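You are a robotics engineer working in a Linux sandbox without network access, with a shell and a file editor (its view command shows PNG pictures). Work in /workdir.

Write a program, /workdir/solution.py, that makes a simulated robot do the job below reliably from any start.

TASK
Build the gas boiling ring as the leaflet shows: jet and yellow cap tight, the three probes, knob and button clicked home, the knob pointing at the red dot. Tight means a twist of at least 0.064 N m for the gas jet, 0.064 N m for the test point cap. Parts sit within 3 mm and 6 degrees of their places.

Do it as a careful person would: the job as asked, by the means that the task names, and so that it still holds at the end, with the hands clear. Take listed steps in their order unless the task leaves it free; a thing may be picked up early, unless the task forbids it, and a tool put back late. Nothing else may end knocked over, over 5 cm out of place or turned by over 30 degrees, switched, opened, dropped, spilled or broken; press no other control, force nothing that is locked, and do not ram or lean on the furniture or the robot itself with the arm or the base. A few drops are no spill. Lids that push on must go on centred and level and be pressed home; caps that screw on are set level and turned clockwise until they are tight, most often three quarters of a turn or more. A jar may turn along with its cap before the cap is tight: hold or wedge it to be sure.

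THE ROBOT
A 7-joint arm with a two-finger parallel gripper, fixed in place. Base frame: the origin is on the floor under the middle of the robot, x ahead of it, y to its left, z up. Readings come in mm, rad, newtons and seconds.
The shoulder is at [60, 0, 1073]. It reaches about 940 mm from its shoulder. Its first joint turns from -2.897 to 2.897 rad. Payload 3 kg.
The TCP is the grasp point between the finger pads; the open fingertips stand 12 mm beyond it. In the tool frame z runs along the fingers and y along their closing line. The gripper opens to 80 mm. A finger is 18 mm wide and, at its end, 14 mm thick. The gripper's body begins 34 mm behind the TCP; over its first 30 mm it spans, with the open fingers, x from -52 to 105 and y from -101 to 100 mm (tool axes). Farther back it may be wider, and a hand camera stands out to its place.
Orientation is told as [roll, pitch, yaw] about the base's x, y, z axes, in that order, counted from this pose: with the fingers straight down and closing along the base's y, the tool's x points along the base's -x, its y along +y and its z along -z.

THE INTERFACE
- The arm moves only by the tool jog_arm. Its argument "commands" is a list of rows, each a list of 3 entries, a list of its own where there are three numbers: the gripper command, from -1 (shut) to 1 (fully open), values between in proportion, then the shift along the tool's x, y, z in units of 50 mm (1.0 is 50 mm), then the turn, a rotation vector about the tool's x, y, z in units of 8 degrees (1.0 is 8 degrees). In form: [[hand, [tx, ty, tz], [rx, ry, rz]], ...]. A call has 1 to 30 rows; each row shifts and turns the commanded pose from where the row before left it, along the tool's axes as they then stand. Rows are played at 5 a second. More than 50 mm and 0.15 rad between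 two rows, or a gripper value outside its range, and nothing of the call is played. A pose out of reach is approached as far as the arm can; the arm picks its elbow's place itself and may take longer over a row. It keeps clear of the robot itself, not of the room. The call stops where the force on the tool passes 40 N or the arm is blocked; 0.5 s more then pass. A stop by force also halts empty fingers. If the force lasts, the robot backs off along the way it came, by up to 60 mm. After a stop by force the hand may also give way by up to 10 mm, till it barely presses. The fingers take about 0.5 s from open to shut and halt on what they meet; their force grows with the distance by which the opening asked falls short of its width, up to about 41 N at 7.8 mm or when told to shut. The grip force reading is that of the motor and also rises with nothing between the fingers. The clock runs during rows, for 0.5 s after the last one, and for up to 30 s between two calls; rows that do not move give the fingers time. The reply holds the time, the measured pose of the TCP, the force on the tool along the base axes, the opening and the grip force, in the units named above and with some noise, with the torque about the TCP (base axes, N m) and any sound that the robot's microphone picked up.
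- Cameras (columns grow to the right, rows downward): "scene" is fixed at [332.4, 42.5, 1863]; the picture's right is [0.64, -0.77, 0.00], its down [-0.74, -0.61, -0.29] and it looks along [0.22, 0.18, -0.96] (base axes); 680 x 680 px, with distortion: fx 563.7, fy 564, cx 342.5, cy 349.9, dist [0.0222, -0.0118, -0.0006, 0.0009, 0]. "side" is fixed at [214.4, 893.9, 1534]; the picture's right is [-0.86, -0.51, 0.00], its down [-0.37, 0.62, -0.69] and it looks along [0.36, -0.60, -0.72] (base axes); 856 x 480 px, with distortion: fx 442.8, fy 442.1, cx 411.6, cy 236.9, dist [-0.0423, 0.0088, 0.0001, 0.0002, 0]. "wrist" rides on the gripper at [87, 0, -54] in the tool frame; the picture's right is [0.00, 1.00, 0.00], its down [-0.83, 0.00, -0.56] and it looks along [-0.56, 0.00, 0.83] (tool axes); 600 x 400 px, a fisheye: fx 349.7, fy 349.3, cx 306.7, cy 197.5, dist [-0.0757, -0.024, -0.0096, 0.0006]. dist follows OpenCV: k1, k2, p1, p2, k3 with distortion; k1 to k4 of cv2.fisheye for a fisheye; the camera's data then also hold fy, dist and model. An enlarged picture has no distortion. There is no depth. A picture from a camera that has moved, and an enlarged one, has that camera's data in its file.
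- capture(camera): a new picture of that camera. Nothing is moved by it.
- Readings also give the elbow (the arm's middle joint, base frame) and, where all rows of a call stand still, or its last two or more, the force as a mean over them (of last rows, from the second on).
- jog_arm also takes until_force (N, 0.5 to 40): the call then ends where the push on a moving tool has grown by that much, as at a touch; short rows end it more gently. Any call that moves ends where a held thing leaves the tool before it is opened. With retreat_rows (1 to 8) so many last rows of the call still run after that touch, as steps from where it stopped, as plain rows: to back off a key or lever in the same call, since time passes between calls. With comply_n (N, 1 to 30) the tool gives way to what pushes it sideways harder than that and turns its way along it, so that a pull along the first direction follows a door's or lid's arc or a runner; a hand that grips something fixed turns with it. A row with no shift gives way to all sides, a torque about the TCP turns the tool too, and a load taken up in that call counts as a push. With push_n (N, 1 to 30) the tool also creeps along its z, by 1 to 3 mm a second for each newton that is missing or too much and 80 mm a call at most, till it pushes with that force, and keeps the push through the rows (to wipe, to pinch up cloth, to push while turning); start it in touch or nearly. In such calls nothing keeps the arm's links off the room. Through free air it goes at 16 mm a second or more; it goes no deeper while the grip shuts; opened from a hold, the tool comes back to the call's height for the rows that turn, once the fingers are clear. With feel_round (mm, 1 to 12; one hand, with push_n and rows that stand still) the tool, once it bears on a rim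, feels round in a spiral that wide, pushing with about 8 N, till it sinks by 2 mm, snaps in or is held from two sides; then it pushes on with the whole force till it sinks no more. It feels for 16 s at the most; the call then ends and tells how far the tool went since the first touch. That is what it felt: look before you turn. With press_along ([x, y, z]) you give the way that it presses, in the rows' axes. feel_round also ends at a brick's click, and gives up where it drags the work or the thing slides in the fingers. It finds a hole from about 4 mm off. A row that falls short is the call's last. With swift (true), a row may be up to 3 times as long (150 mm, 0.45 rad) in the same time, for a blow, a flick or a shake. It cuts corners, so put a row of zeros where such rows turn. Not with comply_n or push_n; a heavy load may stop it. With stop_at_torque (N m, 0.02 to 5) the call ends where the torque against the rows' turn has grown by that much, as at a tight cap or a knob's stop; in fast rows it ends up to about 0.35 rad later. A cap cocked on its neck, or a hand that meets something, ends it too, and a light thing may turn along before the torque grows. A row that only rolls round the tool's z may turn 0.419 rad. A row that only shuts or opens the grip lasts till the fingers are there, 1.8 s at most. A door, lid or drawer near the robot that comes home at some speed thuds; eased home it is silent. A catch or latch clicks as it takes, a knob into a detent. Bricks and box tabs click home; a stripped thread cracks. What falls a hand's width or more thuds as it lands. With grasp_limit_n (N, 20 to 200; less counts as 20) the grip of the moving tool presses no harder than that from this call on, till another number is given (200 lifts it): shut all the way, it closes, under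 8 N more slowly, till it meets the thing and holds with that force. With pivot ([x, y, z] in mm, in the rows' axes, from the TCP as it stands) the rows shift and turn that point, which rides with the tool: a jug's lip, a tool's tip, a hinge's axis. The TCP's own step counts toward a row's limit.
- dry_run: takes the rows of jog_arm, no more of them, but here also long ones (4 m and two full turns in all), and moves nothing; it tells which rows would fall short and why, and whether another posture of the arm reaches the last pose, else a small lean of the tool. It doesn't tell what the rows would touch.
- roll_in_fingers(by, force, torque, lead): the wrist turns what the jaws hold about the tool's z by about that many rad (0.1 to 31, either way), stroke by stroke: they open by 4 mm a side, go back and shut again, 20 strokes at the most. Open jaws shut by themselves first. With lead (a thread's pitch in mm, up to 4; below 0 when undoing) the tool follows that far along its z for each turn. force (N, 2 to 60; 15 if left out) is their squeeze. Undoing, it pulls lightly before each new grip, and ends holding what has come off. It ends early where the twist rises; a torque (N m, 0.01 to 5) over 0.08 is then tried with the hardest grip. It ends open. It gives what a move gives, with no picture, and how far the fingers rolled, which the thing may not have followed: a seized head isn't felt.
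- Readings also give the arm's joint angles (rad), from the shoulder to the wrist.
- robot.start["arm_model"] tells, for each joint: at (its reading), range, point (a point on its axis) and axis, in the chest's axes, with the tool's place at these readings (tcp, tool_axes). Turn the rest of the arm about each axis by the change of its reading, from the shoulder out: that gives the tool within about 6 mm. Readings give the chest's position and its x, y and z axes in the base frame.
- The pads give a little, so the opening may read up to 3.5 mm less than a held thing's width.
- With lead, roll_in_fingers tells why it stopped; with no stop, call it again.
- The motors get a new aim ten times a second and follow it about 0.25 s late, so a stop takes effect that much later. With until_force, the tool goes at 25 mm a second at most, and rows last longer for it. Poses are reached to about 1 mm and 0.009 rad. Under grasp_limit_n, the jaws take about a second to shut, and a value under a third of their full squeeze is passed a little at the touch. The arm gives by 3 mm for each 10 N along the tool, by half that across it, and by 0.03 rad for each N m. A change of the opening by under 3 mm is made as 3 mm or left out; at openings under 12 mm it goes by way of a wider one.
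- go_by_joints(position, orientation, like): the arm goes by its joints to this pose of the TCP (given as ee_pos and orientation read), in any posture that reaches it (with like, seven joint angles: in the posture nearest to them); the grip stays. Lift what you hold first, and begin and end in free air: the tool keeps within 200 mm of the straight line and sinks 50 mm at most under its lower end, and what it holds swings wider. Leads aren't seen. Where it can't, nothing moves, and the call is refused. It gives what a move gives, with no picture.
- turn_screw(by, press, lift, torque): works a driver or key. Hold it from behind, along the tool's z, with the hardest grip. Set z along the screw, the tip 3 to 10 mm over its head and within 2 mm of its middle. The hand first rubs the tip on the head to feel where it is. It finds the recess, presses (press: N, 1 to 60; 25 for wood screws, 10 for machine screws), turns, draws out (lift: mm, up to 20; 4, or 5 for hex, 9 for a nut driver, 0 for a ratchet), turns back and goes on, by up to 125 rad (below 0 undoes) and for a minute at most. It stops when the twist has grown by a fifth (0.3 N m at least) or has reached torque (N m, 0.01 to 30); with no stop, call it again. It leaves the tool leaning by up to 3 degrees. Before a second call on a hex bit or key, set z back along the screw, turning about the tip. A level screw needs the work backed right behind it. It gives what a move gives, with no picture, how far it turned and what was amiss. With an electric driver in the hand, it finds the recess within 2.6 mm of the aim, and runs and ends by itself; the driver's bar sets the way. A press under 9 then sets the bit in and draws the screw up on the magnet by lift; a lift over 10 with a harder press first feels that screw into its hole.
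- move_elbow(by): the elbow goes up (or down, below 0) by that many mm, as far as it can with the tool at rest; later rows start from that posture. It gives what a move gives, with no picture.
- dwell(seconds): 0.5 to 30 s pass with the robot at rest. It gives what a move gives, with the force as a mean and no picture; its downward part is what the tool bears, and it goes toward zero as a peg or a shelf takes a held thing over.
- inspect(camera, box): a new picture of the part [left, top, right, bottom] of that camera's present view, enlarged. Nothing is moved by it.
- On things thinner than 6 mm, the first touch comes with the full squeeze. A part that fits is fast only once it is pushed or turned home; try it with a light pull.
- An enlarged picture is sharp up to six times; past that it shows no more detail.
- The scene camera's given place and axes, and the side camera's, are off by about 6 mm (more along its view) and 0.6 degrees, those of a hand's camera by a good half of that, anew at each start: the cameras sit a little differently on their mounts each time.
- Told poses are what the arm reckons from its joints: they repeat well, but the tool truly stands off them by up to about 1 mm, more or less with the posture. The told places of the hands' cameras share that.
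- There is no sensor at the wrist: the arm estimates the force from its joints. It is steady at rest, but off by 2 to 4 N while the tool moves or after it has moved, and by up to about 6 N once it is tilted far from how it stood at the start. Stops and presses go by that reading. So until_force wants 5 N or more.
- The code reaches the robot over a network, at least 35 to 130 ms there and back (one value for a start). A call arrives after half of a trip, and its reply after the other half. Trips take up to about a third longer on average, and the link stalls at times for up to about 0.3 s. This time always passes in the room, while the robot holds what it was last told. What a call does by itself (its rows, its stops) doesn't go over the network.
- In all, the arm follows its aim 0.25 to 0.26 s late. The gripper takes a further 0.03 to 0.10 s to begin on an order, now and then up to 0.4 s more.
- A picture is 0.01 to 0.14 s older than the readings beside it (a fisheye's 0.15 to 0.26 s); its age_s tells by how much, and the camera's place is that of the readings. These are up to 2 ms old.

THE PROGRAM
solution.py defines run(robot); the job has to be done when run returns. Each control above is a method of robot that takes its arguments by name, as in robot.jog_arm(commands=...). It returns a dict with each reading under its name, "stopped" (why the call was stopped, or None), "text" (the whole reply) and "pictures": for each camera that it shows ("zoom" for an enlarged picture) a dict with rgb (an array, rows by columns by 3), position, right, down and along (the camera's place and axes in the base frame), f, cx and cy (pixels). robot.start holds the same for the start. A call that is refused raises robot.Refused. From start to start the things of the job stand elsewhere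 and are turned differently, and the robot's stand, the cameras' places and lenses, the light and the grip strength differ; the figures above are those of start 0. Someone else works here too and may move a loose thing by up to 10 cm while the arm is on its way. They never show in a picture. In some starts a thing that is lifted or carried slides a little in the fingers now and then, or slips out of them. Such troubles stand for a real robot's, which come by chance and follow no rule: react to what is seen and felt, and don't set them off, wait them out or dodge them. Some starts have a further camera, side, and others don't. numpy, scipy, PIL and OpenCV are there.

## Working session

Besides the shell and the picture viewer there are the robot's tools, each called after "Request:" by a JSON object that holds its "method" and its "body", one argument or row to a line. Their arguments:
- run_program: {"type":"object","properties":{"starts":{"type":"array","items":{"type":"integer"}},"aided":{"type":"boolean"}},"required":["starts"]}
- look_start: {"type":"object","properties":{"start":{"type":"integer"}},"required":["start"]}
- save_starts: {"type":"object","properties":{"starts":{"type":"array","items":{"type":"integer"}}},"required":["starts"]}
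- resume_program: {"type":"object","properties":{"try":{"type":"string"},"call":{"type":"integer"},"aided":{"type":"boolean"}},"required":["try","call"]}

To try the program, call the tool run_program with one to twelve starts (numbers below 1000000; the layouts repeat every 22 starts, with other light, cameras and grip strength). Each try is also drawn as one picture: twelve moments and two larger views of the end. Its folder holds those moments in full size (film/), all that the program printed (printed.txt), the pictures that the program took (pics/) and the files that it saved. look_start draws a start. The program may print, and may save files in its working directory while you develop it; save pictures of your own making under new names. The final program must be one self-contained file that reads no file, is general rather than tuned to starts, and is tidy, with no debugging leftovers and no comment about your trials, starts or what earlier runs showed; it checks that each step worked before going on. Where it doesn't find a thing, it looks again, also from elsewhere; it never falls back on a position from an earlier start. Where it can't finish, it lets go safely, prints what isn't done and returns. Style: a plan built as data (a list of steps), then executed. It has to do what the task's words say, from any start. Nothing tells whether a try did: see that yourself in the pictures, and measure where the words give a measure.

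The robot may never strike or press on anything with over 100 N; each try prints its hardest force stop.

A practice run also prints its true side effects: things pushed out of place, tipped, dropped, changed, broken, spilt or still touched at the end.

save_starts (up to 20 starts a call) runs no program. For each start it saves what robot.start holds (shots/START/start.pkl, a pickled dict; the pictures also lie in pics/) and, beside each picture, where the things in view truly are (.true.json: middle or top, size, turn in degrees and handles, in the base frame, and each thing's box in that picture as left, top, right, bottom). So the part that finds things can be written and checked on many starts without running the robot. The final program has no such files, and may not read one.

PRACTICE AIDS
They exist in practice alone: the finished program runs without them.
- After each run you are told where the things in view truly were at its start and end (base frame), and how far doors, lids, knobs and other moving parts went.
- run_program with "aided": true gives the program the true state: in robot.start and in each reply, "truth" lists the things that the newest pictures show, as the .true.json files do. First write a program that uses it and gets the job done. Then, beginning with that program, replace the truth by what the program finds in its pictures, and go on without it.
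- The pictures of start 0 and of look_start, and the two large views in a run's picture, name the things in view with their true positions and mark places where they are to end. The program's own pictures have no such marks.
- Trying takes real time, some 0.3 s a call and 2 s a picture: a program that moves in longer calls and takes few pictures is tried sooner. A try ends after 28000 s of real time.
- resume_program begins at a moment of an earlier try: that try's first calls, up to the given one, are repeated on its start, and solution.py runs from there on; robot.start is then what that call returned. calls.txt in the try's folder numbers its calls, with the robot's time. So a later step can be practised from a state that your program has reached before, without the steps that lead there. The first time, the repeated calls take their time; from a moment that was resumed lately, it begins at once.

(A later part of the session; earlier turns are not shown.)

```bash
cd /workdir && cat src/k_scout.py src/i_bench.py
```

```text
# ---------------------------------------------------------------- looking

SURVEYS = ([(-450, -110, 0.35), (-260, -10, 0.35), (260, -40, 0.35), (450, -50, 0.35), (500, 90, 0)],
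           [(-330, -190, 0.35), (-400, 80, 0.35), (380, 100, 0.2), (330, -180, 0.35), (0, -200, 0.35)],
           [(-560, -60, 0.35), (-230, 120, 0.2), (0, 0, 0.2), (230, 120, 0.2), (560, -100, 0.35)])


class Scout:
    """Looks with the hand's camera, and keeps what is known of the bench up to date."""

    def __init__(self, hand, kinds):
        self.hand, self.bench, self.eyes, self.kinds = hand, hand.bench, Eyes(hand.arm), kinds
        self.surveys = itertools.cycle(SURVEYS)

    def look(self, point, distance, radius, slant=0.45, unlike=()):
        self.hand.approach(self.eyes.viewpoint(self.bench.relief(), point, distance, slant, unlike))
        return self.eyes.zoom(point, radius)

    def find_site(self):
        """Finds the base and the leaflet behind it, and how the camera sits."""
        bench, arm = self.bench, self.hand.arm
        for azimuth in (0, 0.45, -0.45, 0.9, -0.9, 1.35, -1.35, 0.2, -0.2, 0.7, -0.7):
            guess = arm.shoulder * [1, 1, 0] + 600 * level(azimuth) + (BENCH_HEIGHT + PLATE) * Z
            base, score = find_base(self.look(guess, 560, 300, 0.3), guess)
            if score > 0.27:
                break
        else:
            raise Hitch('the base is not to be seen')
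        bench.base = base
        over = self.look(bench.place(0, 60) + PLATE * Z, 560, 300, 0.3)
        bench.base = find_base(over, base[:3, 3])[0]
        self.eyes.cast = over.cast = colour_cast(bench.base, [over])
        over.kept.clear()
        front = pose(bench.place(0, 143), heading(bench.place(1, 0) - bench.place(0, 0)) * Z)
        leaflet, score = find_leaflet(over, front)
        bench.leaflet = [leaflet] if score > 0.25 else [front @ spot(x, 10) for x in (-150, 150)]
        bench.furnish(Relief(BENCH_HEIGHT + 100))
        if not self.hand.held:
            arm.set_jaws(30)
        views = []
        for slant in (0.6, 0.6, 0.3):
            views.append(self.look(apply(bench.base, (0, -30, 0)), 240, 150, slant, views))
        bench.base, self.eyes.mount, score = calibrate(bench.base, views)
        if score < 0.2:
            raise Hitch('the base is not clearly seen')
        self.plate, self.eyes.cast = bench.base[2, 3], colour_cast(bench.base, [over, *views])

    def missing(self):
        """The kinds of the parts whose places are not known."""
        wanted = list(self.kinds)
        for part in self.bench.loose + self.bench.built() + [self.hand.held]:
            if part and part.kind in wanted:
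                wanted.remove(part.kind)
        return wanted

    def collect(self, views, fallen):
        """Notes the missing parts that the pictures show; a doubtful or contested one gets a closer look."""
        bench, wanted = self.bench, self.missing()
        parts = find_parts(views, bench.ground, bench.blocks(90 if fallen else 30), wanted, bench.loose + bench.built(), fallen)
        parts = [part for part in parts if bench.admits(part)]
        bench.loose += parts
        contested = {kind for kind in wanted if sum(part.kind is kind for part in parts) > wanted.count(kind)}
        for part in parts:
            if (part.score < SURE or part.kind in contested) and not self.examine(part):
                part.score = 0
        for part in sorted(parts, key=lambda part: -part.score):
            if not part.score or part.kind not in wanted:
                bench.loose.remove(part)
                continue
            wanted.remove(part.kind)
            bench.note_holder(part)

    def survey(self, fallen):
        """Looks the bench over, from other places each time."""
        bench = self.bench
        views = [self.look(bench.place(right, away), 420, 250, slant) for right, away, slant in next(self.surveys)]
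        if bench.ground.floor > self.plate:
            bench.furnish(map_ground(views, self.plate - PLATE))
        self.collect(views, fallen)

    def stock(self):
        """Finds the loose parts; looks again for those that do not stand as they should."""
        self.hand.arm.set_jaws(80)
        for fallen in (False, True):
            if self.missing():
                self.survey(fallen)

    def refine(self, part, views, radius):
        """Sets the part's pose from the pictures, if the last one shows it; tells whether it does."""
        kind = part.kind
        T, scores = recognise(kind, views, part.middle, radius, self.bench.ground, (False, True), [part.pose],
                              self.bench.screens(part.middle, part))
        seen = self.bench.admits(Part(kind, T, scores[-1]))
        if seen:
            part.pose, part.score = T, scores[-1]
        return seen

    def examine(self, part, views=()):
        """A close picture of the part from another side than the given ones, or None where it is not near its noted place."""
        size = part.kind.mesh.size
        view = self.look(part.middle, 190 + 0.5 * size, 45 + 0.55 * size, unlike=views)
        return view if self.refine(part, [*views, view], 20) else None

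    def locate(self, kind, choose):
        """The loose part of that kind that the function chooses, with a fresh picture of it."""
        bench = self.bench
        for _ in range(2 * len(SURVEYS) + 1):
            parts = [part for part in bench.loose if part.kind is kind]
            if not parts:
                self.survey(True)
                continue
            part = choose(parts)
            view = self.examine(part)
            if view:
                return part, view
            view = self.look(part.middle, 330, 190, 0.35)
            bench.loose.remove(part)
            self.collect([view], True)
        raise Hitch(f'the {kind.name} is not to be seen')

    def follow_base(self, view):
        """Sets the base's pose anew from a close picture."""
        bench = self.bench
        start = raised(bench.base, self.plate - bench.base[2, 3])
        screens = bench.screens(bench.base[:3, 3]) + ([(self.hand.held.kind.mesh, self.hand.carried)] if self.hand.held else [])
        T, support = fit(BASE, start, [view], [3, 3, 0.4, 1e-3, 1e-3, 0.01], (4, 2.5, 1.5, 1, 0.7), screens, 600)
        if support[0] < 0.12:
            self.find_site()
            self.survey(False)
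            raise Hitch('the base has moved')
        bench.base = T

    def gauge(self, doubt=0.1):
        """Measures how the part sits in the fingers; gives the picture.

        It is taken to have sunk or swung only where the picture bears that out better by more than the doubt."""
        held = self.hand.held
        kind, wide = held.kind, held.kind is SPILL_RING
        view = self.eyes.zoom(self.hand.arm.tool[:3, 3] + 0.3 * (self.hand.carried - self.hand.arm.tool)[:3, 3], 100)
        frame = pose(view.tool[:3, 3], (heading(view.tool[:3, 1]) - np.pi / 2) * Z)
        before = inverse(frame) @ view.tool @ held.pose

        def best_of(sinks, swings, turns, spread):
            for sink, angle, turn, twist in itertools.product(sinks, swings, turns, kind.twists):
                start = frame @ pose(-sink * Z, angle * Y) @ spin(Z, turn) @ before @ twist
                T, support = fit(kind.mesh, start, [view], spread, (3, 1.8, 1, 0.6), frame=frame, colour=kind.colour(start[2, 3]))
                yield likeness(kind, kind.mesh, T, [view], support)[0] - 0.005 * abs(sink) - 0.1 * abs(angle), T

        score, T = max(best_of([0], [0], [0], [0.8, 0.7, 1.2, 0.02, 0.003, 0.1]), key=lambda pair: pair[0])
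        for sinks, swings in (((0, 3, -2), (0, 0.15, -0.15)), ((0, 4, 8, 12), np.arange(-1.35, 1.4, 0.3))):
            turns, spread = (0, -0.07, 0.07, -0.14, 0.14)[:5 if wide else 1], [0.25, 0.7, 2.5, 0.08 if wide else 0.02, 0.1, 0.1]
            other = max(best_of(sinks, swings, turns, spread), key=lambda pair: pair[0])
            if other[0] > score + (0 if wide else doubt * ramp(score, 0, 2 * SEEN)):
                score, T = other
            if score > 2 * SEEN:
                break
        if score < 0.7 * SEEN:
            raise Hitch(f'the {kind.name} is not seen in the fingers')
        T = inverse(view.tool) @ T
        held.pose = T if kind.order == 1 else T @ spin(Z, -rotvec(inverse(held.pose) @ T)[2])
        return view

    def seat_of(self, step, views):
        """Where the step's part is found near its seat, in the base's frame, and how surely."""
        bench, kind = self.bench, step.kind
        seat = bench.base @ step.seat
        screens = [(other.kind.mesh, bench.base @ at) for other, at in bench.fitted.items() if other is not step]
        screens.append((BASE, bench.base))

        def best_of(starts, spread, reaches):
            for start in starts:
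                T, supports = fit(kind.mesh, start, views, spread, reaches, screens, colour=kind.colour(seat[2, 3]))
                yield likeness(kind, kind.mesh, T, views, supports, screens).mean(), T

        starts = [raised(seat @ turn, height) for height in (0, 3.5, step.mouth) for turn in kind.twists]
        score, T = max(best_of(starts, [0.7, 0.7, 3, 0.05, 0.05, 0.2], (2.5, 1.5, 1, 0.6)), key=lambda pair: pair[0])
        if score < SURE and step.fix == 'lay':
            starts = [shifted(seat, far * level(way) + 4 * Z) for far in (5, 11) for way in circle(6)]
            other = max(best_of(starts, [4, 4, 3, 0.08, 0.08, 0.2], (5, 3, 1.5, 1, 0.6)), key=lambda pair: pair[0])
            if other[0] > score + 0.06:
                score, T = other
        return inverse(bench.base) @ T, score

    def verify(self, step, view):
        """Whether the step's part sits in its place, and its pose; a doubt is settled from another side."""
        kind, views = step.kind, [view]
        while True:
            at, score = self.seat_of(step, views)
            miss = inverse(step.seat) @ at
            turn = np.linalg.norm(rotvec(miss)) if kind.order == 1 else angle_between(miss[:3, 2], Z)
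            seated = np.linalg.norm(miss[:2, 3]) < 2.2 and -4 < miss[2, 3] < 2 and turn < 0.08
            if len(views) > 1 or seated and score > 0.25:
                return seated and score > SEEN, at
            views.append(self.look(apply(self.bench.base @ step.seat, kind.mesh.middle), 190, 60 + 0.4 * kind.mesh.size, 0.7, views))


# ---------------------------------------------------------------- what stands on the bench

ROLLERS = (JET, YELLOW_CAP, BUTTON)


@dataclass(eq=False)
class Part:
    kind: Kind
    pose: np.ndarray = None
    score: float = 0.0

    @property
    def middle(self):
        return apply(self.pose, self.kind.mesh.middle)

    def batches(self, anyhow=False):
        """The holds on it as it lies, with the makeshift ones if it is only to be moved."""
        kind = self.kind
        if self.pose[2, 2] > 0.9:
            return kind.batches
        spare = makeshift(kind, self.pose) if anyhow and (kind.holder or kind in ROLLERS) else []
        return kind.batches + kind.prone_batches + batched(spare, 48)

    def overlaps(self, other, share=0.35):
        """Whether more than that share of the one lies over or under the other."""
        ours, theirs = (apply(part.pose, part.kind.mesh.skin(part.kind.mesh.size / 14)[0]) for part in (self, other))
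        if np.linalg.norm(self.middle - other.middle) > self.kind.mesh.size + other.kind.mesh.size:
            return False
        near = np.linalg.norm(ours[:, None, :2] - theirs[:, :2], axis=-1) < 5
        return max(near.any(axis=0).mean(), near.any(axis=1).mean()) > share


def find_base(view, guess):
    """The base's pose near a guess of its middle, and how surely the picture shows it."""
    poses = [spot(*guess, yaw) for yaw in circle(72)]
    found = [fit(BASE, T, [view], [20, 20, 10, 1e-3, 1e-3, 0.1], (10, 6, 4, 2.5, 1.5), count=400)
             for _, T in search(view, lambda T: BASE, poses, 150, 6)[:4]]
    T, support = max(found, key=lambda pair: pair[1][0])
    return T, support[0]


def calibrate(base, views):
    """The base's pose, and how the hand's camera sits on its mount, from pictures of the base and the fingers."""
    meshes = [BASE] * len(views) + [fingers(round(view.opening, 1)) for view in views]

    def placed(values):
        return base @ pose(values[:3], values[3:6]), pose(values[6:9], values[9:])

    def settled(values, reaches):
        def seen(values):
            T, mount = placed(values)
            return [apply(inverse(trace.view.told @ mount) @ (T if mesh is BASE else trace.view.tool), trace.points)
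                    for trace, mesh in zip(traces, meshes)]

        for reach in reaches:
            T, mount = placed(values)
            for view in views:
                view.camera = view.told @ mount
            traces = [Trace(view, BASE, T, reach, 500, hand_screens(view)) for view in views]
            traces += [Trace(view, mesh, view.tool, reach, 150) for view, mesh in zip(views, meshes[len(views):])]
            values = adjust(traces, seen, values, [15, 15, 15, 1e-3, 1e-3, 0.05, 4, 4, 5, 0.008, 0.008, 0.008], reach)
        return np.array([trace.support(points, 0.5) for trace, points in zip(traces, seen(values))]), values

    rough = settled(np.zeros(12), (12, 8, 5, 3, 2))[1]
    deeper = np.r_[-Z, np.zeros(3), (inverse(views[0].told) @ views[0].tool)[:3, 2], np.zeros(3)]
    supports, values = max((settled(rough + depth * deeper, (2, 1.5, 1, 0.8)) for depth in range(-12, 13, 3)),
                           key=lambda pair: pair[0].sum())
    return *placed(values), supports[:len(views)].min()


def colour_cast(base, views):
    """The hues that the light lends to the bare steel of the base's plate."""
    plate = apply(base, [(x, y, 0) for x in range(-100, 101, 8) for y in range(-150, 101, 8)])
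    tones = np.vstack([view.rgb[tuple(pixels[view.inside(pixels)].astype(int).T[::-1])]
                       for view in views for pixels in [view.project(plate)]])
    warm, sunny, light = hues(tones)
    usable = (light > 40) & (light < 240)
    return np.median([warm[usable], sunny[usable]], axis=1) if usable.sum() > 50 else (0, 0)


def find_leaflet(view, front):
    """The leaflet's pose, given a frame at the base's far edge whose y points away from the robot."""
    poses = [front @ spot(x, 70, 0, turn) for x in (-120, 0, 120) for turn in np.radians(np.arange(-36, 37, 3))]
    found = [fit(LEAFLET, T, [view], [20, 20, 1, 1e-3, 1e-3, 0.1], (10, 6, 4), count=300)
             for _, T in search(view, lambda T: LEAFLET, poses, 90, 5, 'steel')[:6]]
    scores = [support[0] * paint_share(view, LEAFLET, T, 'steel') for T, support in found]
    return found[np.argmax(scores)][0], max(scores)


def from_above(views, masks, height):
    """The masks of the pictures as they fall on a level, on the grid of a height map."""
    for view, mask in zip(views, masks):
        to_camera = inverse(view.camera)
        origin = apply(to_camera, (Relief.CORNER, Relief.CORNER, height))
        lens = np.array([[view.f, 0, view.middle[0]], [0, view.f, view.middle[1]], [0, 0, 1]])
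        warp = lens @ np.c_[to_camera[:3, 1::-1] * Relief.CELL, origin]
        yield cv2.warpPerspective(mask, warp, (Relief.COUNT, Relief.COUNT), flags=cv2.INTER_LINEAR | cv2.WARP_INVERSE_MAP)


def patches(mask, least):
    """The outlines of the mask's patches of at least that area."""
    mask = cv2.morphologyEx(mask.astype(np.uint8), cv2.MORPH_OPEN, np.ones((3, 3)))
    mask = cv2.morphologyEx(mask, cv2.MORPH_CLOSE, np.ones((17, 17)))
    return [line for line in cv2.findContours(mask, cv2.RETR_EXTERNAL, cv2.CHAIN_APPROX_NONE)[0] if cv2.contourArea(line) > least]


def cloth_in(view, floor):
    """1 where the picture shows the bundle of cloth, and far below 0 where it surely shows something else."""
    outline = np.zeros(view.rgb.shape[:2], np.float32)
    scale = view.scale(view.on_plane(view.size / 2, floor))
    lines = patches(paint(view, 'orange') > 0.5, 2500 * scale ** 2)
    if lines:
        cv2.fillConvexPoly(outline, cv2.convexHull(np.vstack(lines)), 1)
    other = np.maximum(paint(view, 'bench'), paint(view, 'clear') - paint(view, 'steel') - paint(view, 'copper'))
    return outline - 10 * (1 - outline) * other


def rectangle(line):
    """The corners of the rectangle whose sides run along the most of an outline."""
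    points, found = line[:, 0] - line[:, 0].mean(axis=0), []
    for angle in np.radians(np.arange(0, 90, 0.5)):
        ways = np.array([level(angle + quarter)[:2] for quarter in circle(4)])
        votes = [ndimage.gaussian_filter1d(np.bincount(np.rint(reach[reach > 0.7 * reach.max()]).astype(int)) * 1.0, 0.8, mode='constant')
                 for reach in ways @ points.T]
        sides = ways * [[np.argmax(vote)] for vote in votes]
        found.append((sum(map(max, votes)), sides + np.roll(sides, 1, axis=0)))
    return np.rint(max(found, key=lambda pair: pair[0])[1] + line[:, 0].mean(axis=0)).astype(np.int32)


def map_ground(views, floor):
    """The bench's top with its mats and the cloth."""
    ground = Relief(floor)
    green, bench = (sum(from_above(views, [paint(view, name) for view in views], floor + MAT)) for name in ('green', 'bench'))
    for line in patches(green > 0.5 * bench + 0.02, 20000 / Relief.CELL ** 2):
        cv2.fillConvexPoly(ground.heights, rectangle(line), floor + MAT)
    masks = [cloth_in(view, floor) for view in views]
    for height in floor + np.arange(10, CLOTH, 10):
        lines = patches(sum(from_above(views, masks, height)) > 0.5, 1000 / Relief.CELL ** 2)
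        cv2.fillPoly(ground.heights, sorted(lines, key=cv2.contourArea)[-1:], float(height + 10))
    ground.soft = ground.heights > floor + 2 * MAT
    return ground


def in_the_open(view, kind, T, ground):
    """How fully the picture shows that part, with the bench or the base round it (0 to 1)."""
    middle = apply(T, kind.mesh.middle)
    ring = middle * [1, 1, 0] + ground.support(middle) * Z + np.array([level(a) for a in circle(24)]) * (kind.mesh.size * 0.55 + 9)
    around = paint_at(view, 'bench' if ground.support(middle) < ground.floor + 30 else 'clear', ring).sum() / 24
    return paint_share(view, kind.mesh, T, 'clear') * ramp(around, 0.1, 0.4)


def find_parts(views, ground, blocks, wanted, others, fallen):
    """The wanted kinds' parts in the pictures and their close rivals, the surest first, each in a place of its own."""
    found = []
    for kind in sorted(set(wanted), key=lambda kind: -kind.mesh.size):
        turns = kind.lies(False)[:24 if kind is PAN_REST else 1] + (kind.lies(True)[::2] if fallen else [])
        marks = [(score, apply(T, kind.mesh.middle), view) for view in views
                 for score, T in sweep(view, kind, ground, blocks, turns)]
        tried = []
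        for _, place, view in sorted(marks, key=lambda mark: -mark[0]):
            fresh = all(np.linalg.norm(place - other) > 12 for other, seen_in in tried if seen_in is view)
            if fresh and len(tried) < 4 + 4 * wanted.count(kind) and not any(
                    np.linalg.norm((place - part.middle)[:2]) < part.kind.mesh.size / 2 and part.kind.paint == kind.paint
                    and part.kind.mesh.size > 2 * kind.mesh.size for part in [*others, *found] if part.score > SURE):
                tried.append((place, view))
                ways = (False, True) if fallen or kind in ROLLERS else (False,)
                T, scores = recognise(kind, [view], place, 12, ground, ways, tries=2)
                found.append(Part(kind, T, scores[0] * in_the_open(view, kind, T, ground)))
        for view in views:
            view.kept = {'paints': view.kept['paints']}
    parts = []
    for part in sorted(found, key=lambda part: -part.score):
        spare = wanted.count(part.kind) - sum(other.kind is part.kind for other in parts)
        if part.score > (SEEN if spare > 0 else RIVAL) and spare > -2 and not any(map(part.overlaps, [*others, *parts])):
            parts.append(part)
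    return parts


class Bench:
    """What is known of the bench: the base, the ground, the loose parts and those that are fitted."""

    def __init__(self):
        self.base, self.leaflet, self.ground = None, None, Relief(BENCH_HEIGHT + 280)
        self.loose, self.holders, self.missed, self.fitted = [], [], [], {}

    def built(self):
        return [Part(step.kind, self.base @ at, 1.0) for step, at in self.fitted.items()]

    def screens(self, point, without=None):
        """The parts that may stand in the way of a close look at the point."""
        return [(part.kind.mesh, part.pose) for part in self.loose + self.built()
                if part is not without and np.linalg.norm(part.middle - point) < 200]

    def relief(self, *without):
        """All that stands on the bench; or all that is firm, other than parts that are to be taken."""
        relief = self.ground.copy(firm=bool(without))
        solids = [(part.kind.mesh, part.pose) for part in self.loose + self.built()
                  if not any(other.kind is part.kind and apart(other.pose, part.pose) < 1 for other in without)]
        for mesh, T in solids + self.holders + ([] if self.base is None else [(BASE, self.base)]):
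            relief.add(mesh, T)
        return relief

    def note_holder(self, part):
        """Notes where the holder is that an upright part stands in, if it needs one and stands on the bench."""
        if part.kind.holder and part.pose[2, 2] > 0.98 and part.pose[2, 3] < self.ground.floor + 2 * MAT:
            self.holders = [(mesh, T) for mesh, T in self.holders if apart(T, part.pose) > 20]
            self.holders.append((part.kind.holder, spot(*part.pose[:3, 3], heading(part.pose[:, 0]))))

    def admits(self, part):
        """Whether to believe in a loose part there; it takes more where the fingers have shut on nothing."""
        middle = apply(inverse(self.base), part.middle)
        inside = np.any((np.linalg.norm(FITTINGS[:, :2] - middle[:2], axis=1) < 3) & (FITTINGS[:, 2] > middle[2] + 2))
        misses = sum(np.linalg.norm(place - part.middle) < 12 for place in self.missed)
        return (part.score > SEEN + 0.07 * misses and np.linalg.norm(part.middle[:2]) < 1050
                and (part.kind.mesh.size > 40 or not inside))

    def furnish(self, ground):
        """Takes that as the ground, with the base and the leaflet on it."""
        self.ground = ground
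        ground.add(PLATE_TOP, self.base)
        for T in self.leaflet:
            ground.add(LEAFLET, T)

    def bare_round(self, part, width):
        """Takes the mats and the cloth round a part to end sooner by that width; the fingers will feel if they don't."""
        ground, foot = self.ground, apply(part.pose, part.kind.mesh.corners)[:, 2].min()
        reach = int(part.kind.mesh.size / 2 + 30) // 2
        patch = tuple(slice(at - reach, at + reach + 1) for at in ground.cells(part.middle))
        heights = ground.heights[patch]
        doubted = (ground.soft[patch] | (heights < ground.floor + 2 * MAT)) & (heights > foot)
        pared = ndimage.minimum_filter(np.where(ground.soft[patch], ground.floor, heights), width + 1)
        heights[doubted] = np.maximum(pared, foot)[doubted]

    def blocks(self, highest):
        """The middles of squares that cover the bench within reach of the base, where it is no higher than that."""
        middle, square = self.place(0, 0), np.arange(-12, 13) * BLOCK
        right, away = self.place(1, 0) - middle, self.place(0, 1) - middle
        places = [middle + (x, y, 0) for x in square for y in square
                  if abs(right @ (x, y, 0)) < 660 and -300 < away @ (x, y, 0) < 260]
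        places = [np.r_[place[:2], self.ground.support(place)] for place in places]
        return [place for place in places if place[2] < self.ground.floor + highest]

    def free_places(self, relief, radius, shoulder):
        """A few flat and roomy places on the mats and on the base, well within reach."""
        places = [self.place(right, away) for right in range(-480, 481, 15) for away in range(-180, 181, 15)]
        places = np.array([place for place in places if relief.is_flat(place, radius)])
        places[:, 2] = relief.under(places)
        rise = places[:, 2] - relief.floor
        places = places[(np.abs(rise - MAT) < 1) | (np.abs(rise - PLATE) < 2)]
        crowding = sum(ramp(relief.under(places, margin) - places[:, 2], 0, 40) for margin in (30, 60, 100))
        picked = []
        for place in places[np.argsort(crowding + np.abs(np.linalg.norm((places - shoulder)[:, :2], axis=1) - 540) / 100)]:
            if len(picked) < 6 and all(np.linalg.norm(place - other) > 90 for other in picked):
                picked.append(place)
        return picked

    def place(self, right, away):
        """A point of the bench's top, counted from the base's middle as the robot sees it."""
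        middle = apply(self.base, (0, -24, -PLATE))
        back = self.base[:3, 1] * np.sign(self.base[:3, 1] @ middle)
        return middle + right * np.cross(back, Z) + away * back
```

```bash
cd /workdir && cat src/j_hand.py src/h_find.py
```

```text
# ---------------------------------------------------------------- moving the hand over the bench

HEADROOM, TOUCH = 10.0, 7.0
LINE_OF_SIGHT = np.array([-0.56, 0, 0.83])
TURNS = np.array([spin(Z, angle) for angle in circle(24)])


def arch(heights):
    """The lowest line that bends only downward and passes over all the heights."""
    marks, top = np.arange(len(heights)), heights.copy()
    for first, last in itertools.combinations(marks, 2):
        top = np.maximum(top, np.interp(marks, [first, last], heights[[first, last]], -np.inf, -np.inf))
    return top


def alike(tools, other):
    return np.all(np.abs(tools - other)[..., :3, :] < [0.35, 0.35, 0.35, 7], axis=(-2, -1))


@dataclass
class Grip:
    cost: float
    hold: Hold = None
    tool: np.ndarray = None


def best_grip(batches, entries, exits):
    """The best hold that takes a part from its place to a goal; its cost is infinite where there is none."""
    best = Grip(np.inf)
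    for batch in batches:
        if batch[0].cost < best.cost and np.isfinite(exits(batch)).any():
            tools, costs = entries(batch)
            costs = costs + exits(batch)
            if costs.min() < best.cost:
                best = Grip(costs.min(), batch[np.argmin(costs)], tools[np.argmin(costs)])
    return best


class Hand:
    """Moves the gripper, and the part in it, clear of what stands on the bench."""

    def __init__(self, arm, bench):
        self.arm, self.bench = arm, bench
        self.held, self.width, self.origin = None, 0.0, None

    @property
    def carried(self):
        """The held part's pose in the room."""
        return self.arm.tool @ self.held.pose

    def safe_heights(self, tools):
        relief = self.bench.relief()
        room = np.minimum(relief.hand_room(tools, self.arm.opening, 12), relief.arm_room(self.arm.posture(tools), 12))
        if self.held:
            room = np.minimum(room, relief.room(apply(tools @ self.held.pose, self.held.kind.mesh.cloud(4.0)), 12))
        return tools[:, 2, 3] + HEADROOM - room

    def rise(self, height=0.0):
        """Lifts the tool straight up by so much, or more till it is clear of its neighbours."""
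        tool = self.arm.tool
        height = max(height, self.safe_heights(tool[None])[0] - tool[2, 3])
        if height > 2:
            self.arm.move(raised(tool, height), step=12 if self.held else 25)

    def approach(self, target):
        """Goes to the target, or as low over it as is safe from the side."""
        arm = self.arm
        self.rise()
        if arm.wound:
            arm.unwind()
        way = arm.between(arm.tool, target, 10 if self.held else 13, 0.042)
        heights = self.safe_heights(way)
        heights[1:-1] = ndimage.maximum_filter1d(heights, 3)[1:-1]
        heights[[0, -1]] = np.maximum(heights, way[:, 2, 3])[[0, -1]]
        way[:, 2, 3] = arch(heights)
        arm.move(*way[:0:-3][::-1])
        arm.lift_elbow()
        if apart(arm.tool, way[-1]) > 1.5:
            arm.move(way[-1])

    def lower(self, target, force=TOUCH):
        """Sinks straight to the target, or till something resists; gives how far over it the tool stays."""
        arm = self.arm
        gap = (arm.tool - target)[2, 3]
        miss = inverse(arm.tool) @ raised(target, gap)
        if np.linalg.norm(miss[:3, 3]) > 6 or np.linalg.norm(rotvec(miss)) > 0.1:
            raise Hitch('the arm does not reach the place')
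        for height, step in ((max(gap - 2, 0), 2.0), (12.0, 5.0), (4.0, 2.0), (0.0, 2.0)):
            if (height < gap - 1 or not height) and arm.follow([raised(target, height)], step, until_force=force):
                break
        return (arm.tool - target)[2, 3]

    def press(self, force, harder=False, **options):
        """Presses straight down till something clicks or the time is up, and takes the load off again."""
        arm = self.arm
        down = (arm.tool[:3, :3].T @ -Z).tolist()
        for _ in range(1 if options else 2):
            if not arm.heard:
                arm.call('jog_arm', commands=arm.still(12), push_n=force, press_along=down, **options)
        if harder and not arm.heard:
            arm.follow([raised(arm.tool, -2)], 0.5, until_force=6)
        if arm.reading['force'][2] > 12:
            arm.move(raised(arm.tool, 0.02 * arm.reading['force'][2]))

    def straighten(self, seat):
        """Leans the held part, whose foot has found the seat's mouth, till it stands right over the seat."""
        carried = self.carried
        foot, grip = np.r_[seat[:2, 3], carried[2, 3]], apply(carried, inverse(self.held.pose)[2, 3] * Z)
        tool = pose(foot) @ swing(grip - foot, Z) @ pose(-foot) @ self.arm.tool
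        self.arm.move(tool)
        self.held.pose = inverse(tool) @ pose(foot, carried[:3, :3])

    def grasp(self, part, hold):
        """Shuts on the part, and checks that it is between the fingers."""
        self.arm.set_jaws(0)
        if self.arm.opening < part.kind.least:
            self.bench.missed.append(part.middle)
        if not part.kind.least <= self.arm.opening < hold.width + 3.5:
            raise Hitch(f'the fingers shut on {self.arm.opening:.1f} mm, not on the {part.kind.name}')
        self.bench.loose.remove(part)
        self.bench.note_holder(part)
        pivot = self.arm.tool[:3, 3]
        self.origin = pose(pivot, hold.skew * Z) @ shifted(part.pose, -pivot)
        self.held, self.width = Part(part.kind, inverse(self.arm.tool) @ self.origin), self.arm.opening

    def release(self):
        """Opens a little; gives the part as it is left."""
        part = Part(self.held.kind, self.carried, 1.0)
        self.held = None
        self.arm.set_jaws(self.width + 9)
        return part

    def back_off(self):
        """Draws the fingers back along their own line if they stand under something."""
        if self.bench.relief().hand_room(self.arm.tool[None], self.arm.opening, 0)[0] < -8:
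            self.arm.move(self.arm.tool @ pose(-36 * Z), step=9)

    def nudge(self, part, shunned):
        """Pushes the part to where there is more room for the hand, if there is a way to; shuns that push from then on."""
        arm = self.arm
        nudges = sorted(self.plan_nudges(part), key=lambda nudge: nudge[0] + sum(3 * alike(nudge[1], other) for other in shunned))
        for _, start, stroke, shift in nudges[:1]:
            shunned.append(start)
            self.rise(20)
            arm.set_jaws(0)
            self.approach(start)
            start = raised(start, max(self.lower(raised(start, -6)) - 5.2, -0.5))
            arm.move(start)
            arm.follow([shifted(start, stroke)], 2.0, until_force=2 * TOUCH)
            part.pose = shifted(part.pose, shift)
            self.rise(20)
            arm.set_jaws(50)

    def has_lost_it(self):
        return self.arm.opening < self.held.kind.least

    def costs(self, relief, tools, width, opening):
        """How poor each tool pose is for holding something of that width; infinite where the hand has no room."""
        shape, tools = tools.shape[:-2], tools.reshape(-1, 4, 4)
        costs = np.where((tools[:, 2, 2] < -0.3) & (np.abs(tools[:, 2, 1]) < 0.5), 4 * tools[:, 2, 1] ** 2, np.inf)

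        def barred(room):
            return np.where(room < 0.7, np.inf, 0)

        def of_arm(tools):
            posture = self.arm.posture(tools)
            return 2 * posture.strain + barred(relief.arm_room(posture, 2))

        def of_hand(tools):
            swept = np.vstack([fingers(gap).cloud(3.0) for gap in range(round(width), round(opening), 24)])
            room = np.minimum(relief.hand_room(tools, opening, 2), relief.room(apply(tools, swept), 0))
            wide = relief.hand_room(tools, opening, 6, 2)
            return barred(room) + 0.5 * ramp(room, 3, 0.7) + ramp(room - wide, 0, 4) * ramp(wide, 3, 0)

        for stage in (lambda tools: barred(relief.hand_room(tools, opening, 2, 20)), of_arm, of_hand):
            left = np.isfinite(costs)
            if left.any():
                costs[left] += stage(tools[left])
        return costs.reshape(shape)

    def entries(self, relief, part, shunned=(), near=None):
        """A function that gives, for a batch of holds, the best tool pose to take the part with each, and its cost."""
        spins = part.kind.spins()

        @functools.cache
        def judge(batch):
            tools = np.array([hold.tools(part.pose @ spins[:batch[0].sides]) for hold in batch])
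            costs = self.costs(relief, tools, batch[0].width, batch[0].opening) + [[hold.cost] for hold in batch]
            costs += sum(2 * alike(tools, other) for other in shunned)
            if batch[0].sides == 1:
                turned = np.array([tool[0] @ inverse(hold.at) for tool, hold in zip(tools, batch)])
                costs[relief.room(apply(turned, part.kind.mesh.cloud(4.0)), 0) < -MAT - 2] = np.inf
            if near is not None:
                costs += np.linalg.norm((tools - near)[..., :3, :3], axis=(-2, -1))
            return tools[np.arange(len(batch)), costs.argmin(axis=1)], costs.min(axis=1)
        return judge

    def exits(self, relief, goals):
        """A function that tells how poor each hold of a batch is for setting a part down at the best of the goals."""
        @functools.cache
        def judge(batch):
            tools = np.array([goals @ hold.at for hold in batch])
            grazing = ramp(tools[..., 2, :3] @ LINE_OF_SIGHT, -0.5, -0.15)
            return (self.costs(relief, tools, batch[0].width, batch[0].width + 9) + 2 * grazing).min(axis=1, initial=np.inf)
        return judge

    def plan_grip(self, part, goals, shunned=(), near=None, anyhow=False, gone=()):
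        relief = self.bench.relief(part, *gone)
        return best_grip(part.batches(anyhow), self.entries(relief, part, shunned, near), self.exits(relief, goals))

    def can_take(self, part, *gone):
        """Whether the hand has room for any hold on the part, were those other parts gone."""
        entries = self.entries(self.bench.relief(part, *gone), part)
        return any(np.isfinite(entries(batch)[1]).any() for batch in part.batches(anyhow=True))

    def can_nudge(self, part, *gone):
        return any(self.plan_nudges(part, *gone))

    def plan_nudges(self, part, *gone):
        """The pushes with shut fingers after which the part can be taken: cost, first tool pose, stroke, part's shift."""
        relief, batches, alone = self.bench.relief(part, *gone), part.batches(anyhow=True), Relief(0)
        alone.add(part.kind.mesh, part.pose)
        cloud = apply(part.pose, part.kind.mesh.cloud(3.0))
        turns = np.array([spin(Z, yaw) @ spin(Y, lean) @ DOWN @ pose(-12 * Z) for yaw in circle(24) for lean in LEANS])
        for angle, far in itertools.product(circle(4 if part.kind.holder else 8), (10, 20, 30)):
            way = level(heading(part.pose[:, 2]) + angle)
            gaps = cloud[:, 2] - relief.under(cloud + np.arange(0, far + 1, 2)[:, None, None] * way, 0)
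            jams = np.sum(gaps < -2, axis=1)
            if jams[-1] > 2 or jams.max() > 2 + jams[0] * (part.pose[2, 2] < 0.9) or gaps[-1].min() > MAT + 2:
                continue
            behind = (cloud - part.middle)[np.abs((cloud - part.middle) @ np.cross(way, Z)) < 14] @ way
            starts = shifted(turns, part.middle + (behind.min() - 17) * way)
            starts[:, 2, 3] += 1.2 - relief.room(apply(starts, FINGERTIPS), 2)
            met = np.array([alone.room(apply(starts, FINGERTIPS) + step * way, 0) < -1.5 for step in range(0, 36, 2)])
            strokes = (2 * met.argmax(axis=0) + far)[:, None] * way
            costs = np.where(met.argmax(axis=0) > 0, self.costs(relief, starts, 0, 1) + 0.1 * met.argmax(axis=0), np.inf)
            for share in (0.3, 0.7, 1):
                costs[relief.hand_room(np.array(list(map(shifted, starts, share * strokes))), 0, 2, 2) < 0.7] = np.inf
            best, pushed = np.argmin(costs), Part(part.kind, shifted(part.pose, far * way))
            if np.isfinite(costs[best]):
                after = best_grip(batches, self.entries(relief, pushed), lambda batch: 0).cost
                if np.isfinite(after):
                    yield costs[best] + after + far / 20, starts[best], strokes[best], far * way

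    def plan_halt(self, part, goals):
        """Poses in which the part can be set down, to be taken again for one of the goals or for a further halt."""
        relief, kind = self.bench.relief(part), part.kind
        here, onward = self.entries(relief, part), self.exits(relief, goals)
        batches = [batch for batch in part.batches(anyhow=True) if np.isfinite(here(batch)[1]).any()]
        places = self.bench.free_places(relief, kind.mesh.size / 2 + 10, self.arm.shoulder)
        standing = [resting(kind, np.eye(4), place, relief) for place in places if not kind.holder]
        lying = [resting(kind, spin(Z, yaw) @ fall, place, relief)
                 for place in places for fall in kind.falls if -0.9 < fall[2, 2] < 0.5 for yaw in circle(8)]
        to_stand = self.exits(relief, np.reshape([T @ TURNS[::2] for T in standing[:3]], (-1, 4, 4)))
        for halts, exits in ((standing, onward), (lying, onward), (lying, to_stand)):
            costs = [best_grip(Part(kind, T).batches(), self.entries(relief, Part(kind, T)), exits).cost for T in halts]
            for cost, T in sorted(zip(costs, halts), key=lambda pair: pair[0])[:16]:
                poses = T @ (kind.spins() if halts is lying else TURNS)
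                if np.isfinite(cost) and np.isfinite(best_grip(batches, here, self.exits(relief, poses)).cost):
                    return poses
        for place in [] if kind.holder and part.pose[2, 2] > 0.9 else places:
            poses = np.array([resting(kind, turn @ pose(turn=part.pose[:3, :3]), place, relief) for turn in TURNS])
            if np.isfinite(best_grip(batches, here, self.exits(relief, poses)).cost):
                return poses
        raise Hitch(f'no hold takes the {kind.name} to its seat')

    def plan_placing(self, goals, shunned=()):
        """The goal at which the hand has the best place, holding the part as it does."""
        tools = goals @ inverse(self.held.pose)
        for relief, lift in itertools.product((self.bench.relief(), self.bench.relief(self.held)), (0, 1.5, 3)):
            costs = self.costs(relief, raised(tools, lift), self.width + 1.2, self.width + 10)
            if np.isfinite(costs.min()):
                costs += sum(2 * alike(tools, other) for other in shunned)
                return goals[np.argmin(costs + 0.1 * np.abs(self.arm.posture(tools).roll + 0.785))]
        raise Hitch(f'the hand has no room to set the {self.held.kind.name} down')


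# ---------------------------------------------------------------- finding things in pictures

BLOCK = 56
SEEN, RIVAL, SURE = 0.15, 0.3, 0.4


def hues(rgb):
    """How much redder than green the colours are, how much greener than blue, and how light."""
    rgb = rgb + 6.0
    return np.log(rgb[..., 0] / rgb[..., 1]), np.log(rgb[..., 1] / rgb[..., 2]), rgb.max(axis=-1)


def paint(view, name):
    """How surely each pixel shows that paint (0 to 1); the robot's own fingers show none."""
    if 'paints' not in view.kept:
        warm, sunny, light = hues(cv2.GaussianBlur(view.rgb.astype(np.float32), (0, 0), 1.0))
        warm, sunny = (hue - cast * ramp(light, 262, 245) for hue, cast in zip((warm, sunny), view.cast))
        tint = np.hypot(warm, sunny)
        green = ramp(warm, -0.09, -0.16) * ramp(sunny, -0.12, -0.04)
        wood = ramp(warm + sunny, 0.12, 0.22) * ramp(warm, 0.0, 0.05) * ramp(tint, 0.6, 0.45) * ramp(light, 40, 60)
        golden = ramp(warm - 0.55 * sunny, 0.12, 0.0)
        glare = ramp(light, 215, 240) * ramp(sunny - 2.5 * warm, 0.0, 0.12)
        paints = dict(
            green=green, bench=np.maximum(green, wood), clear=np.ones_like(green),
            red=ramp(warm, 0.35, 0.5) * ramp(sunny - 0.3 * warm, 0.15, 0.03),
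            yellow=ramp(sunny, 0.65, 0.9) * golden * ramp(light, 35, 55),
            brass=np.maximum(ramp(sunny, 0.33, 0.48) * ramp(sunny, 1.15, 0.9) * golden, glare),
            copper=ramp(warm, 0.2, 0.35) * ramp(sunny, 0.15, 0.3) * ramp(warm - 0.5 * sunny, 0.02, 0.12),
            orange=ramp(warm, 0.4, 0.5) * ramp(sunny, 0.25, 0.35) * ramp(light, 50, 70),
            blue=ramp(warm + sunny, -0.25, -0.45) * ramp(sunny, -0.05, -0.15),
            black=np.maximum(ramp(tint, 0.17, 0.09) * ramp(light, 190, 110), ramp(light, 55, 35)),
            white=ramp(tint, 0.2, 0.11) * ramp(light, 70, 120),
            steel=ramp(tint, 0.22, 0.1) * ramp(light, 45, 75))
        clear = np.prod([~view.cover(*screen) for screen in hand_screens(view)], axis=0)
        view.kept['paints'] = {key: (mask * clear).astype(np.float32) for key, mask in paints.items()}
    return view.kept['paints'][name]


def paint_at(view, name, points):
    """The same at those of the points that lie in the picture."""
    pixels = view.project(points)
    columns, rows = np.rint(pixels[view.inside(pixels)]).astype(int).T
    return paint(view, name)[rows, columns]


def hand_screens(view):
    return [] if view.tool is None else [(fingers(round(view.opening + 0.5)), view.tool), (PALM_FACE, view.tool)]


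def fit(mesh, T, views, spread, reaches, screens=(), count=220, frame=None, colour=None):
    """The pose near T that suits the pictures, and how well each of them bears it out (0 to 1).

    The spread tells how far T may be off along the frame's axes (mm) and about them (rad)."""
    frame = pose(apply(T, mesh.middle)) if frame is None else frame
    rest = inverse(frame) @ T

    def placed(values):
        return frame @ pose(values[:3], values[3:]) @ rest

    def seen(values):
        return [apply(inverse(trace.view.camera) @ placed(values), trace.points) for trace in traces]

    values = np.zeros(6)
    for reach in reaches:
        traces = [Trace(view, mesh, placed(values), reach, count, [*screens, *hand_screens(view)], colour) for view in views]
        values = adjust(traces, seen, values, spread, reach)
    return placed(values), np.array([trace.support(points, reaches[-1] / 2) for trace, points in zip(traces, seen(values))])


def halo(view, mesh, T):
    """Points just outside the solids, as the camera sees them."""
    middle = apply(T, mesh.middle)
    hull = cv2.convexHull(view.project(apply(T, mesh.corners)).astype(np.float32))[:, 0]
    hull = np.vstack([hull, hull[:1]])
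    ends = np.r_[0, np.cumsum(np.linalg.norm(np.diff(hull, axis=0), axis=1))]
    pixels = np.array([np.interp(np.linspace(0, ends[-1], 24, False), ends, values) for values in hull.T]).T
    pixels += unit(pixels - hull.mean(axis=0)) * (1 + 0.8 * view.scale(middle))
    return view.eye + view.rays(pixels) * np.linalg.norm(middle - view.eye)


def search(view, shape, poses, radius, step, colour='clear', share=0.5):
    """Slides the shape in each pose over the level; gives (score, pose) at the best place of each, the highest first."""
    marks = np.linspace(-radius, radius, 2 * round(radius / step) + 1)
    shifts = np.stack(np.meshgrid(marks, marks, 0), axis=-1).reshape(-1, 3)
    grain = view.grain(step * view.scale(apply(poses[0], shape(poses[0]).middle)) * 0.6, colour)
    to_camera, found = inverse(view.camera), []
    slides = (shifts @ to_camera[:3, :3].T).astype(np.float32)[:, None]

    def swept(picture, points):
        pixels = view.flatten(points.astype(np.float32) + slides).astype(np.float32)
        return cv2.remap(picture, pixels, None, cv2.INTER_LINEAR)

    for T in poses:
        mesh = shape(T)
        spacing = mesh.size / (14 if mesh.size < 150 else 22)
        points, tangents = mesh.along(*mesh.outline(apply(inverse(T), view.eye), spacing)[:2])
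        seen = apply(to_camera @ T, points)
        way = unit(view.flatten(apply(to_camera @ T, points + 0.1 * tangents)) - view.flatten(seen)) @ [1, 1j]
        edges = (swept(grain, seen).view(np.complex64)[..., 0] @ -np.conj(way ** 2)).real / (len(points) + 8)
        painted = swept(paint(view, colour), apply(to_camera @ T, mesh.core(30))).mean(axis=1)
        scores = (edges + 0.08) * ramp(painted, 0, 1.4 * share)
        if colour in VIVID:
            scores *= painted * (1 - swept(paint(view, colour), apply(to_camera, halo(view, mesh, T))).mean(axis=1)) ** 2
        found.append((scores.max(), shifted(T, shifts[np.argmax(scores)])))
    return sorted(found, key=lambda pair: -pair[0])


def paint_share(view, mesh, T, name, screens=()):
    """How much of what the picture shows of the solids has that paint."""
    points = apply(T, mesh.core(300))
    for screen, S in [*screens, *hand_screens(view)]:
        points = points[~screen.hides(apply(inverse(S), view.eye), apply(inverse(S), points))]
    values = paint_at(view, name, points)
    return float(values.sum() / (len(values) + 10))


def resting(kind, turn, place, ground):
    """The part so turned, with its middle over the place, as low as it can lie there."""
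    drop = np.min(apply(turn, kind.mesh.corners - kind.mesh.middle)[:, 2])
    height = ground.support(place)
    if 0.2 < abs(turn[2, 2]) < 0.99 and height < ground.floor + 2 * MAT and not ground.is_flat(place, kind.mesh.size / 2 + 6):
        height = ground.floor
    return pose((*place[:2], height - drop)) @ turn @ pose(-kind.mesh.middle)


def sweep(view, kind, ground, blocks, turns):
    """The part's likeliest pose in each pictured block of the bench that has its paint: (score, pose)."""
    found = []
    for place in blocks:
        pixel, scale = view.project(place + kind.mesh.middle[2] * Z), view.scale(place)
        if not view.inside(pixel) or scale < 0.5 * view.f / (view.eye - place)[2]:
            continue
        half, colour = (BLOCK + kind.mesh.size) * scale / 2, kind.colour(place[2])
        window = tuple(slice(max(int(at - half), 0), int(at + half)) for at in pixel[::-1])
        if (paint(view, 'bench' if place[2] < ground.floor + 30 else 'clear')[window].mean() > 0.2
                and paint(view, colour)[window].sum() > 0.015 * (kind.mesh.size * scale) ** 2 * kind.share):
            poses = [resting(kind, turn, place, ground) for turn in turns]
            step = np.clip(kind.mesh.size / 20, 1.5, 3)
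            found.append(search(view, kind.shown, poses, BLOCK / 2, step, colour, kind.share)[0])
    return found


def likeness(kind, mesh, T, views, supports, screens=()):
    """How surely each picture shows that part at that pose."""
    colour = kind.colour(T[2, 3])
    shares = np.array([paint_share(view, mesh, T, colour, screens) for view in views])
    spills = np.array([paint_at(view, colour, halo(view, mesh, T)).sum() / 24 for view in views])
    return supports * ramp(shares, 0.03, kind.share) * (1 - spills * (colour in VIVID))


def stands_out(view, mesh, T, screens):
    """How much of the solids' outline is an edge that is black within, and lighter or the bench without."""
    trace = Trace(view, mesh, T, 1, 160, [*screens, *hand_screens(view)])
    if trace.rim.sum() < 4:
        return 0.0
    edge = ramp(trace.match(apply(inverse(view.camera) @ T, trace.points), max(0.5, 1 / trace.scale))[1], 0.05, 0.25)
    covered, light = view.cover(mesh, T, 0), view.smooth(1.0).max(axis=-1)
    sides = [tuple(np.clip(np.rint(trace.pixels + way * (1 + 1.3 * trace.scale) * trace.normals), 0, view.size - 1).astype(int).T[::-1])
             for way in (1, -1)]
    shares = []
    for within, without in (sides, sides[::-1]):
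        contrast = np.maximum(ramp(light[without] / light[within], 1.07, 1.22), paint(view, 'bench')[without])
        shares += list((edge * contrast * paint(view, 'black')[within])[trace.rim & covered[within] & ~covered[without]])
    return sum(shares) / (len(shares) + 1)


def pointed(T, views):
    """The knob's pose, or that half a turn on: the one whose pointer lies on the white line."""
    line = np.linspace((0, 6, 28.2), (0, 15, 28.2), 8)
    return max((T, T @ spin(Z, np.pi)), key=lambda T: sum(view.sample(view.project(apply(T, line))).sum() for view in views))


def recognise(kind, views, place, radius, ground, fallen, known=(), screens=(), tries=4):
    """The part's likeliest pose near the place, and how surely each picture shows it; the last one leads.

    A known part that is poorly borne out is also tried tilted, and higher or lower."""
    view, colour = views[-1], kind.colour(ground.support(place))
    fine = max(1.5 / view.scale(place), 0.6)
    step = max(radius / 14, fine)
    flat = bool(kind.holder or ground.is_flat(place, 0.5 * kind.mesh.size + 6))

    def fitted(T, lean, reach):
        mesh, spread = kind.shown(T), [5, 5, 1.5 if len(views) == 1 else 4, lean, lean, 0.2]
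        T, supports = fit(mesh, T, views, spread, np.geomspace(reach, fine * len(views[-2:]), 3), screens, 160, colour=colour)
        if len(views) > 1:
            frame = pose(apply(T, mesh.middle), view.camera[:3, :3])
            T, supports[-1:] = fit(mesh, T, [view], [1, 1, 0.1, 0.01, 0.01, 0.01], (1.5, fine), screens, 160, frame, colour)
        scores = likeness(kind, mesh, T, views, supports, screens)
        if colour == 'black':
            scores *= [ramp(stands_out(each, mesh, T, screens), 0.25, 0.62) for each in views]
        borne = T[2, 2] > 0.85 or ground.bears(apply(T, mesh.cloud(4.0)), apply(T, mesh.middle))
        return scores.mean() + scores[-1] + 0.06 * (T[2, 2] > 0.85) + 0.15 * borne, T, scores

    def searched(flat):
        for way in fallen:
            poses = [resting(kind, turn, place, ground) for turn in kind.lies(way, flat)]
            for _, T in search(view, kind.shown, poses, radius, step, colour, kind.share)[:tries]:
                yield fitted(T, 0.015 if flat else 0.12, max(1.5 * step, 2))

    def lifted(T, rise):
        middle = apply(T, kind.mesh.middle)
        sunk = ground.lowest(middle, 0.5 * kind.mesh.size + 12) - apply(T, kind.mesh.corners)[:, 2].min()
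        return shifted(T, max(rise, sunk - 0.5) * (view.eye - middle) / (view.eye - middle)[2])

    def better(best, others, margin):
        other = max(others, key=lambda entry: entry[0], default=best)
        return other if other[0] > best[0] + margin else best

    best = max([*(fitted(T, 0.1, 3) for T in known), *searched(flat)], key=lambda entry: entry[0])
    if known and best[2].mean() < SURE:
        best = better(best, searched(False) if flat else (), 0.1)
        rises = (-MAT, MAT, 2 * MAT) if len(views) > 1 or kind.mesh.size > 45 else ()
        best = better(best, [fitted(lifted(best[1], rise), 0.1, 3) for rise in rises], 0.12)
    _, T, scores = better(best, [fitted(best[1], 0.1, 2)], 0.02)
    return pointed(T, views) if kind is KNOB else kind.squared(lifted(T, 0)), scores
```

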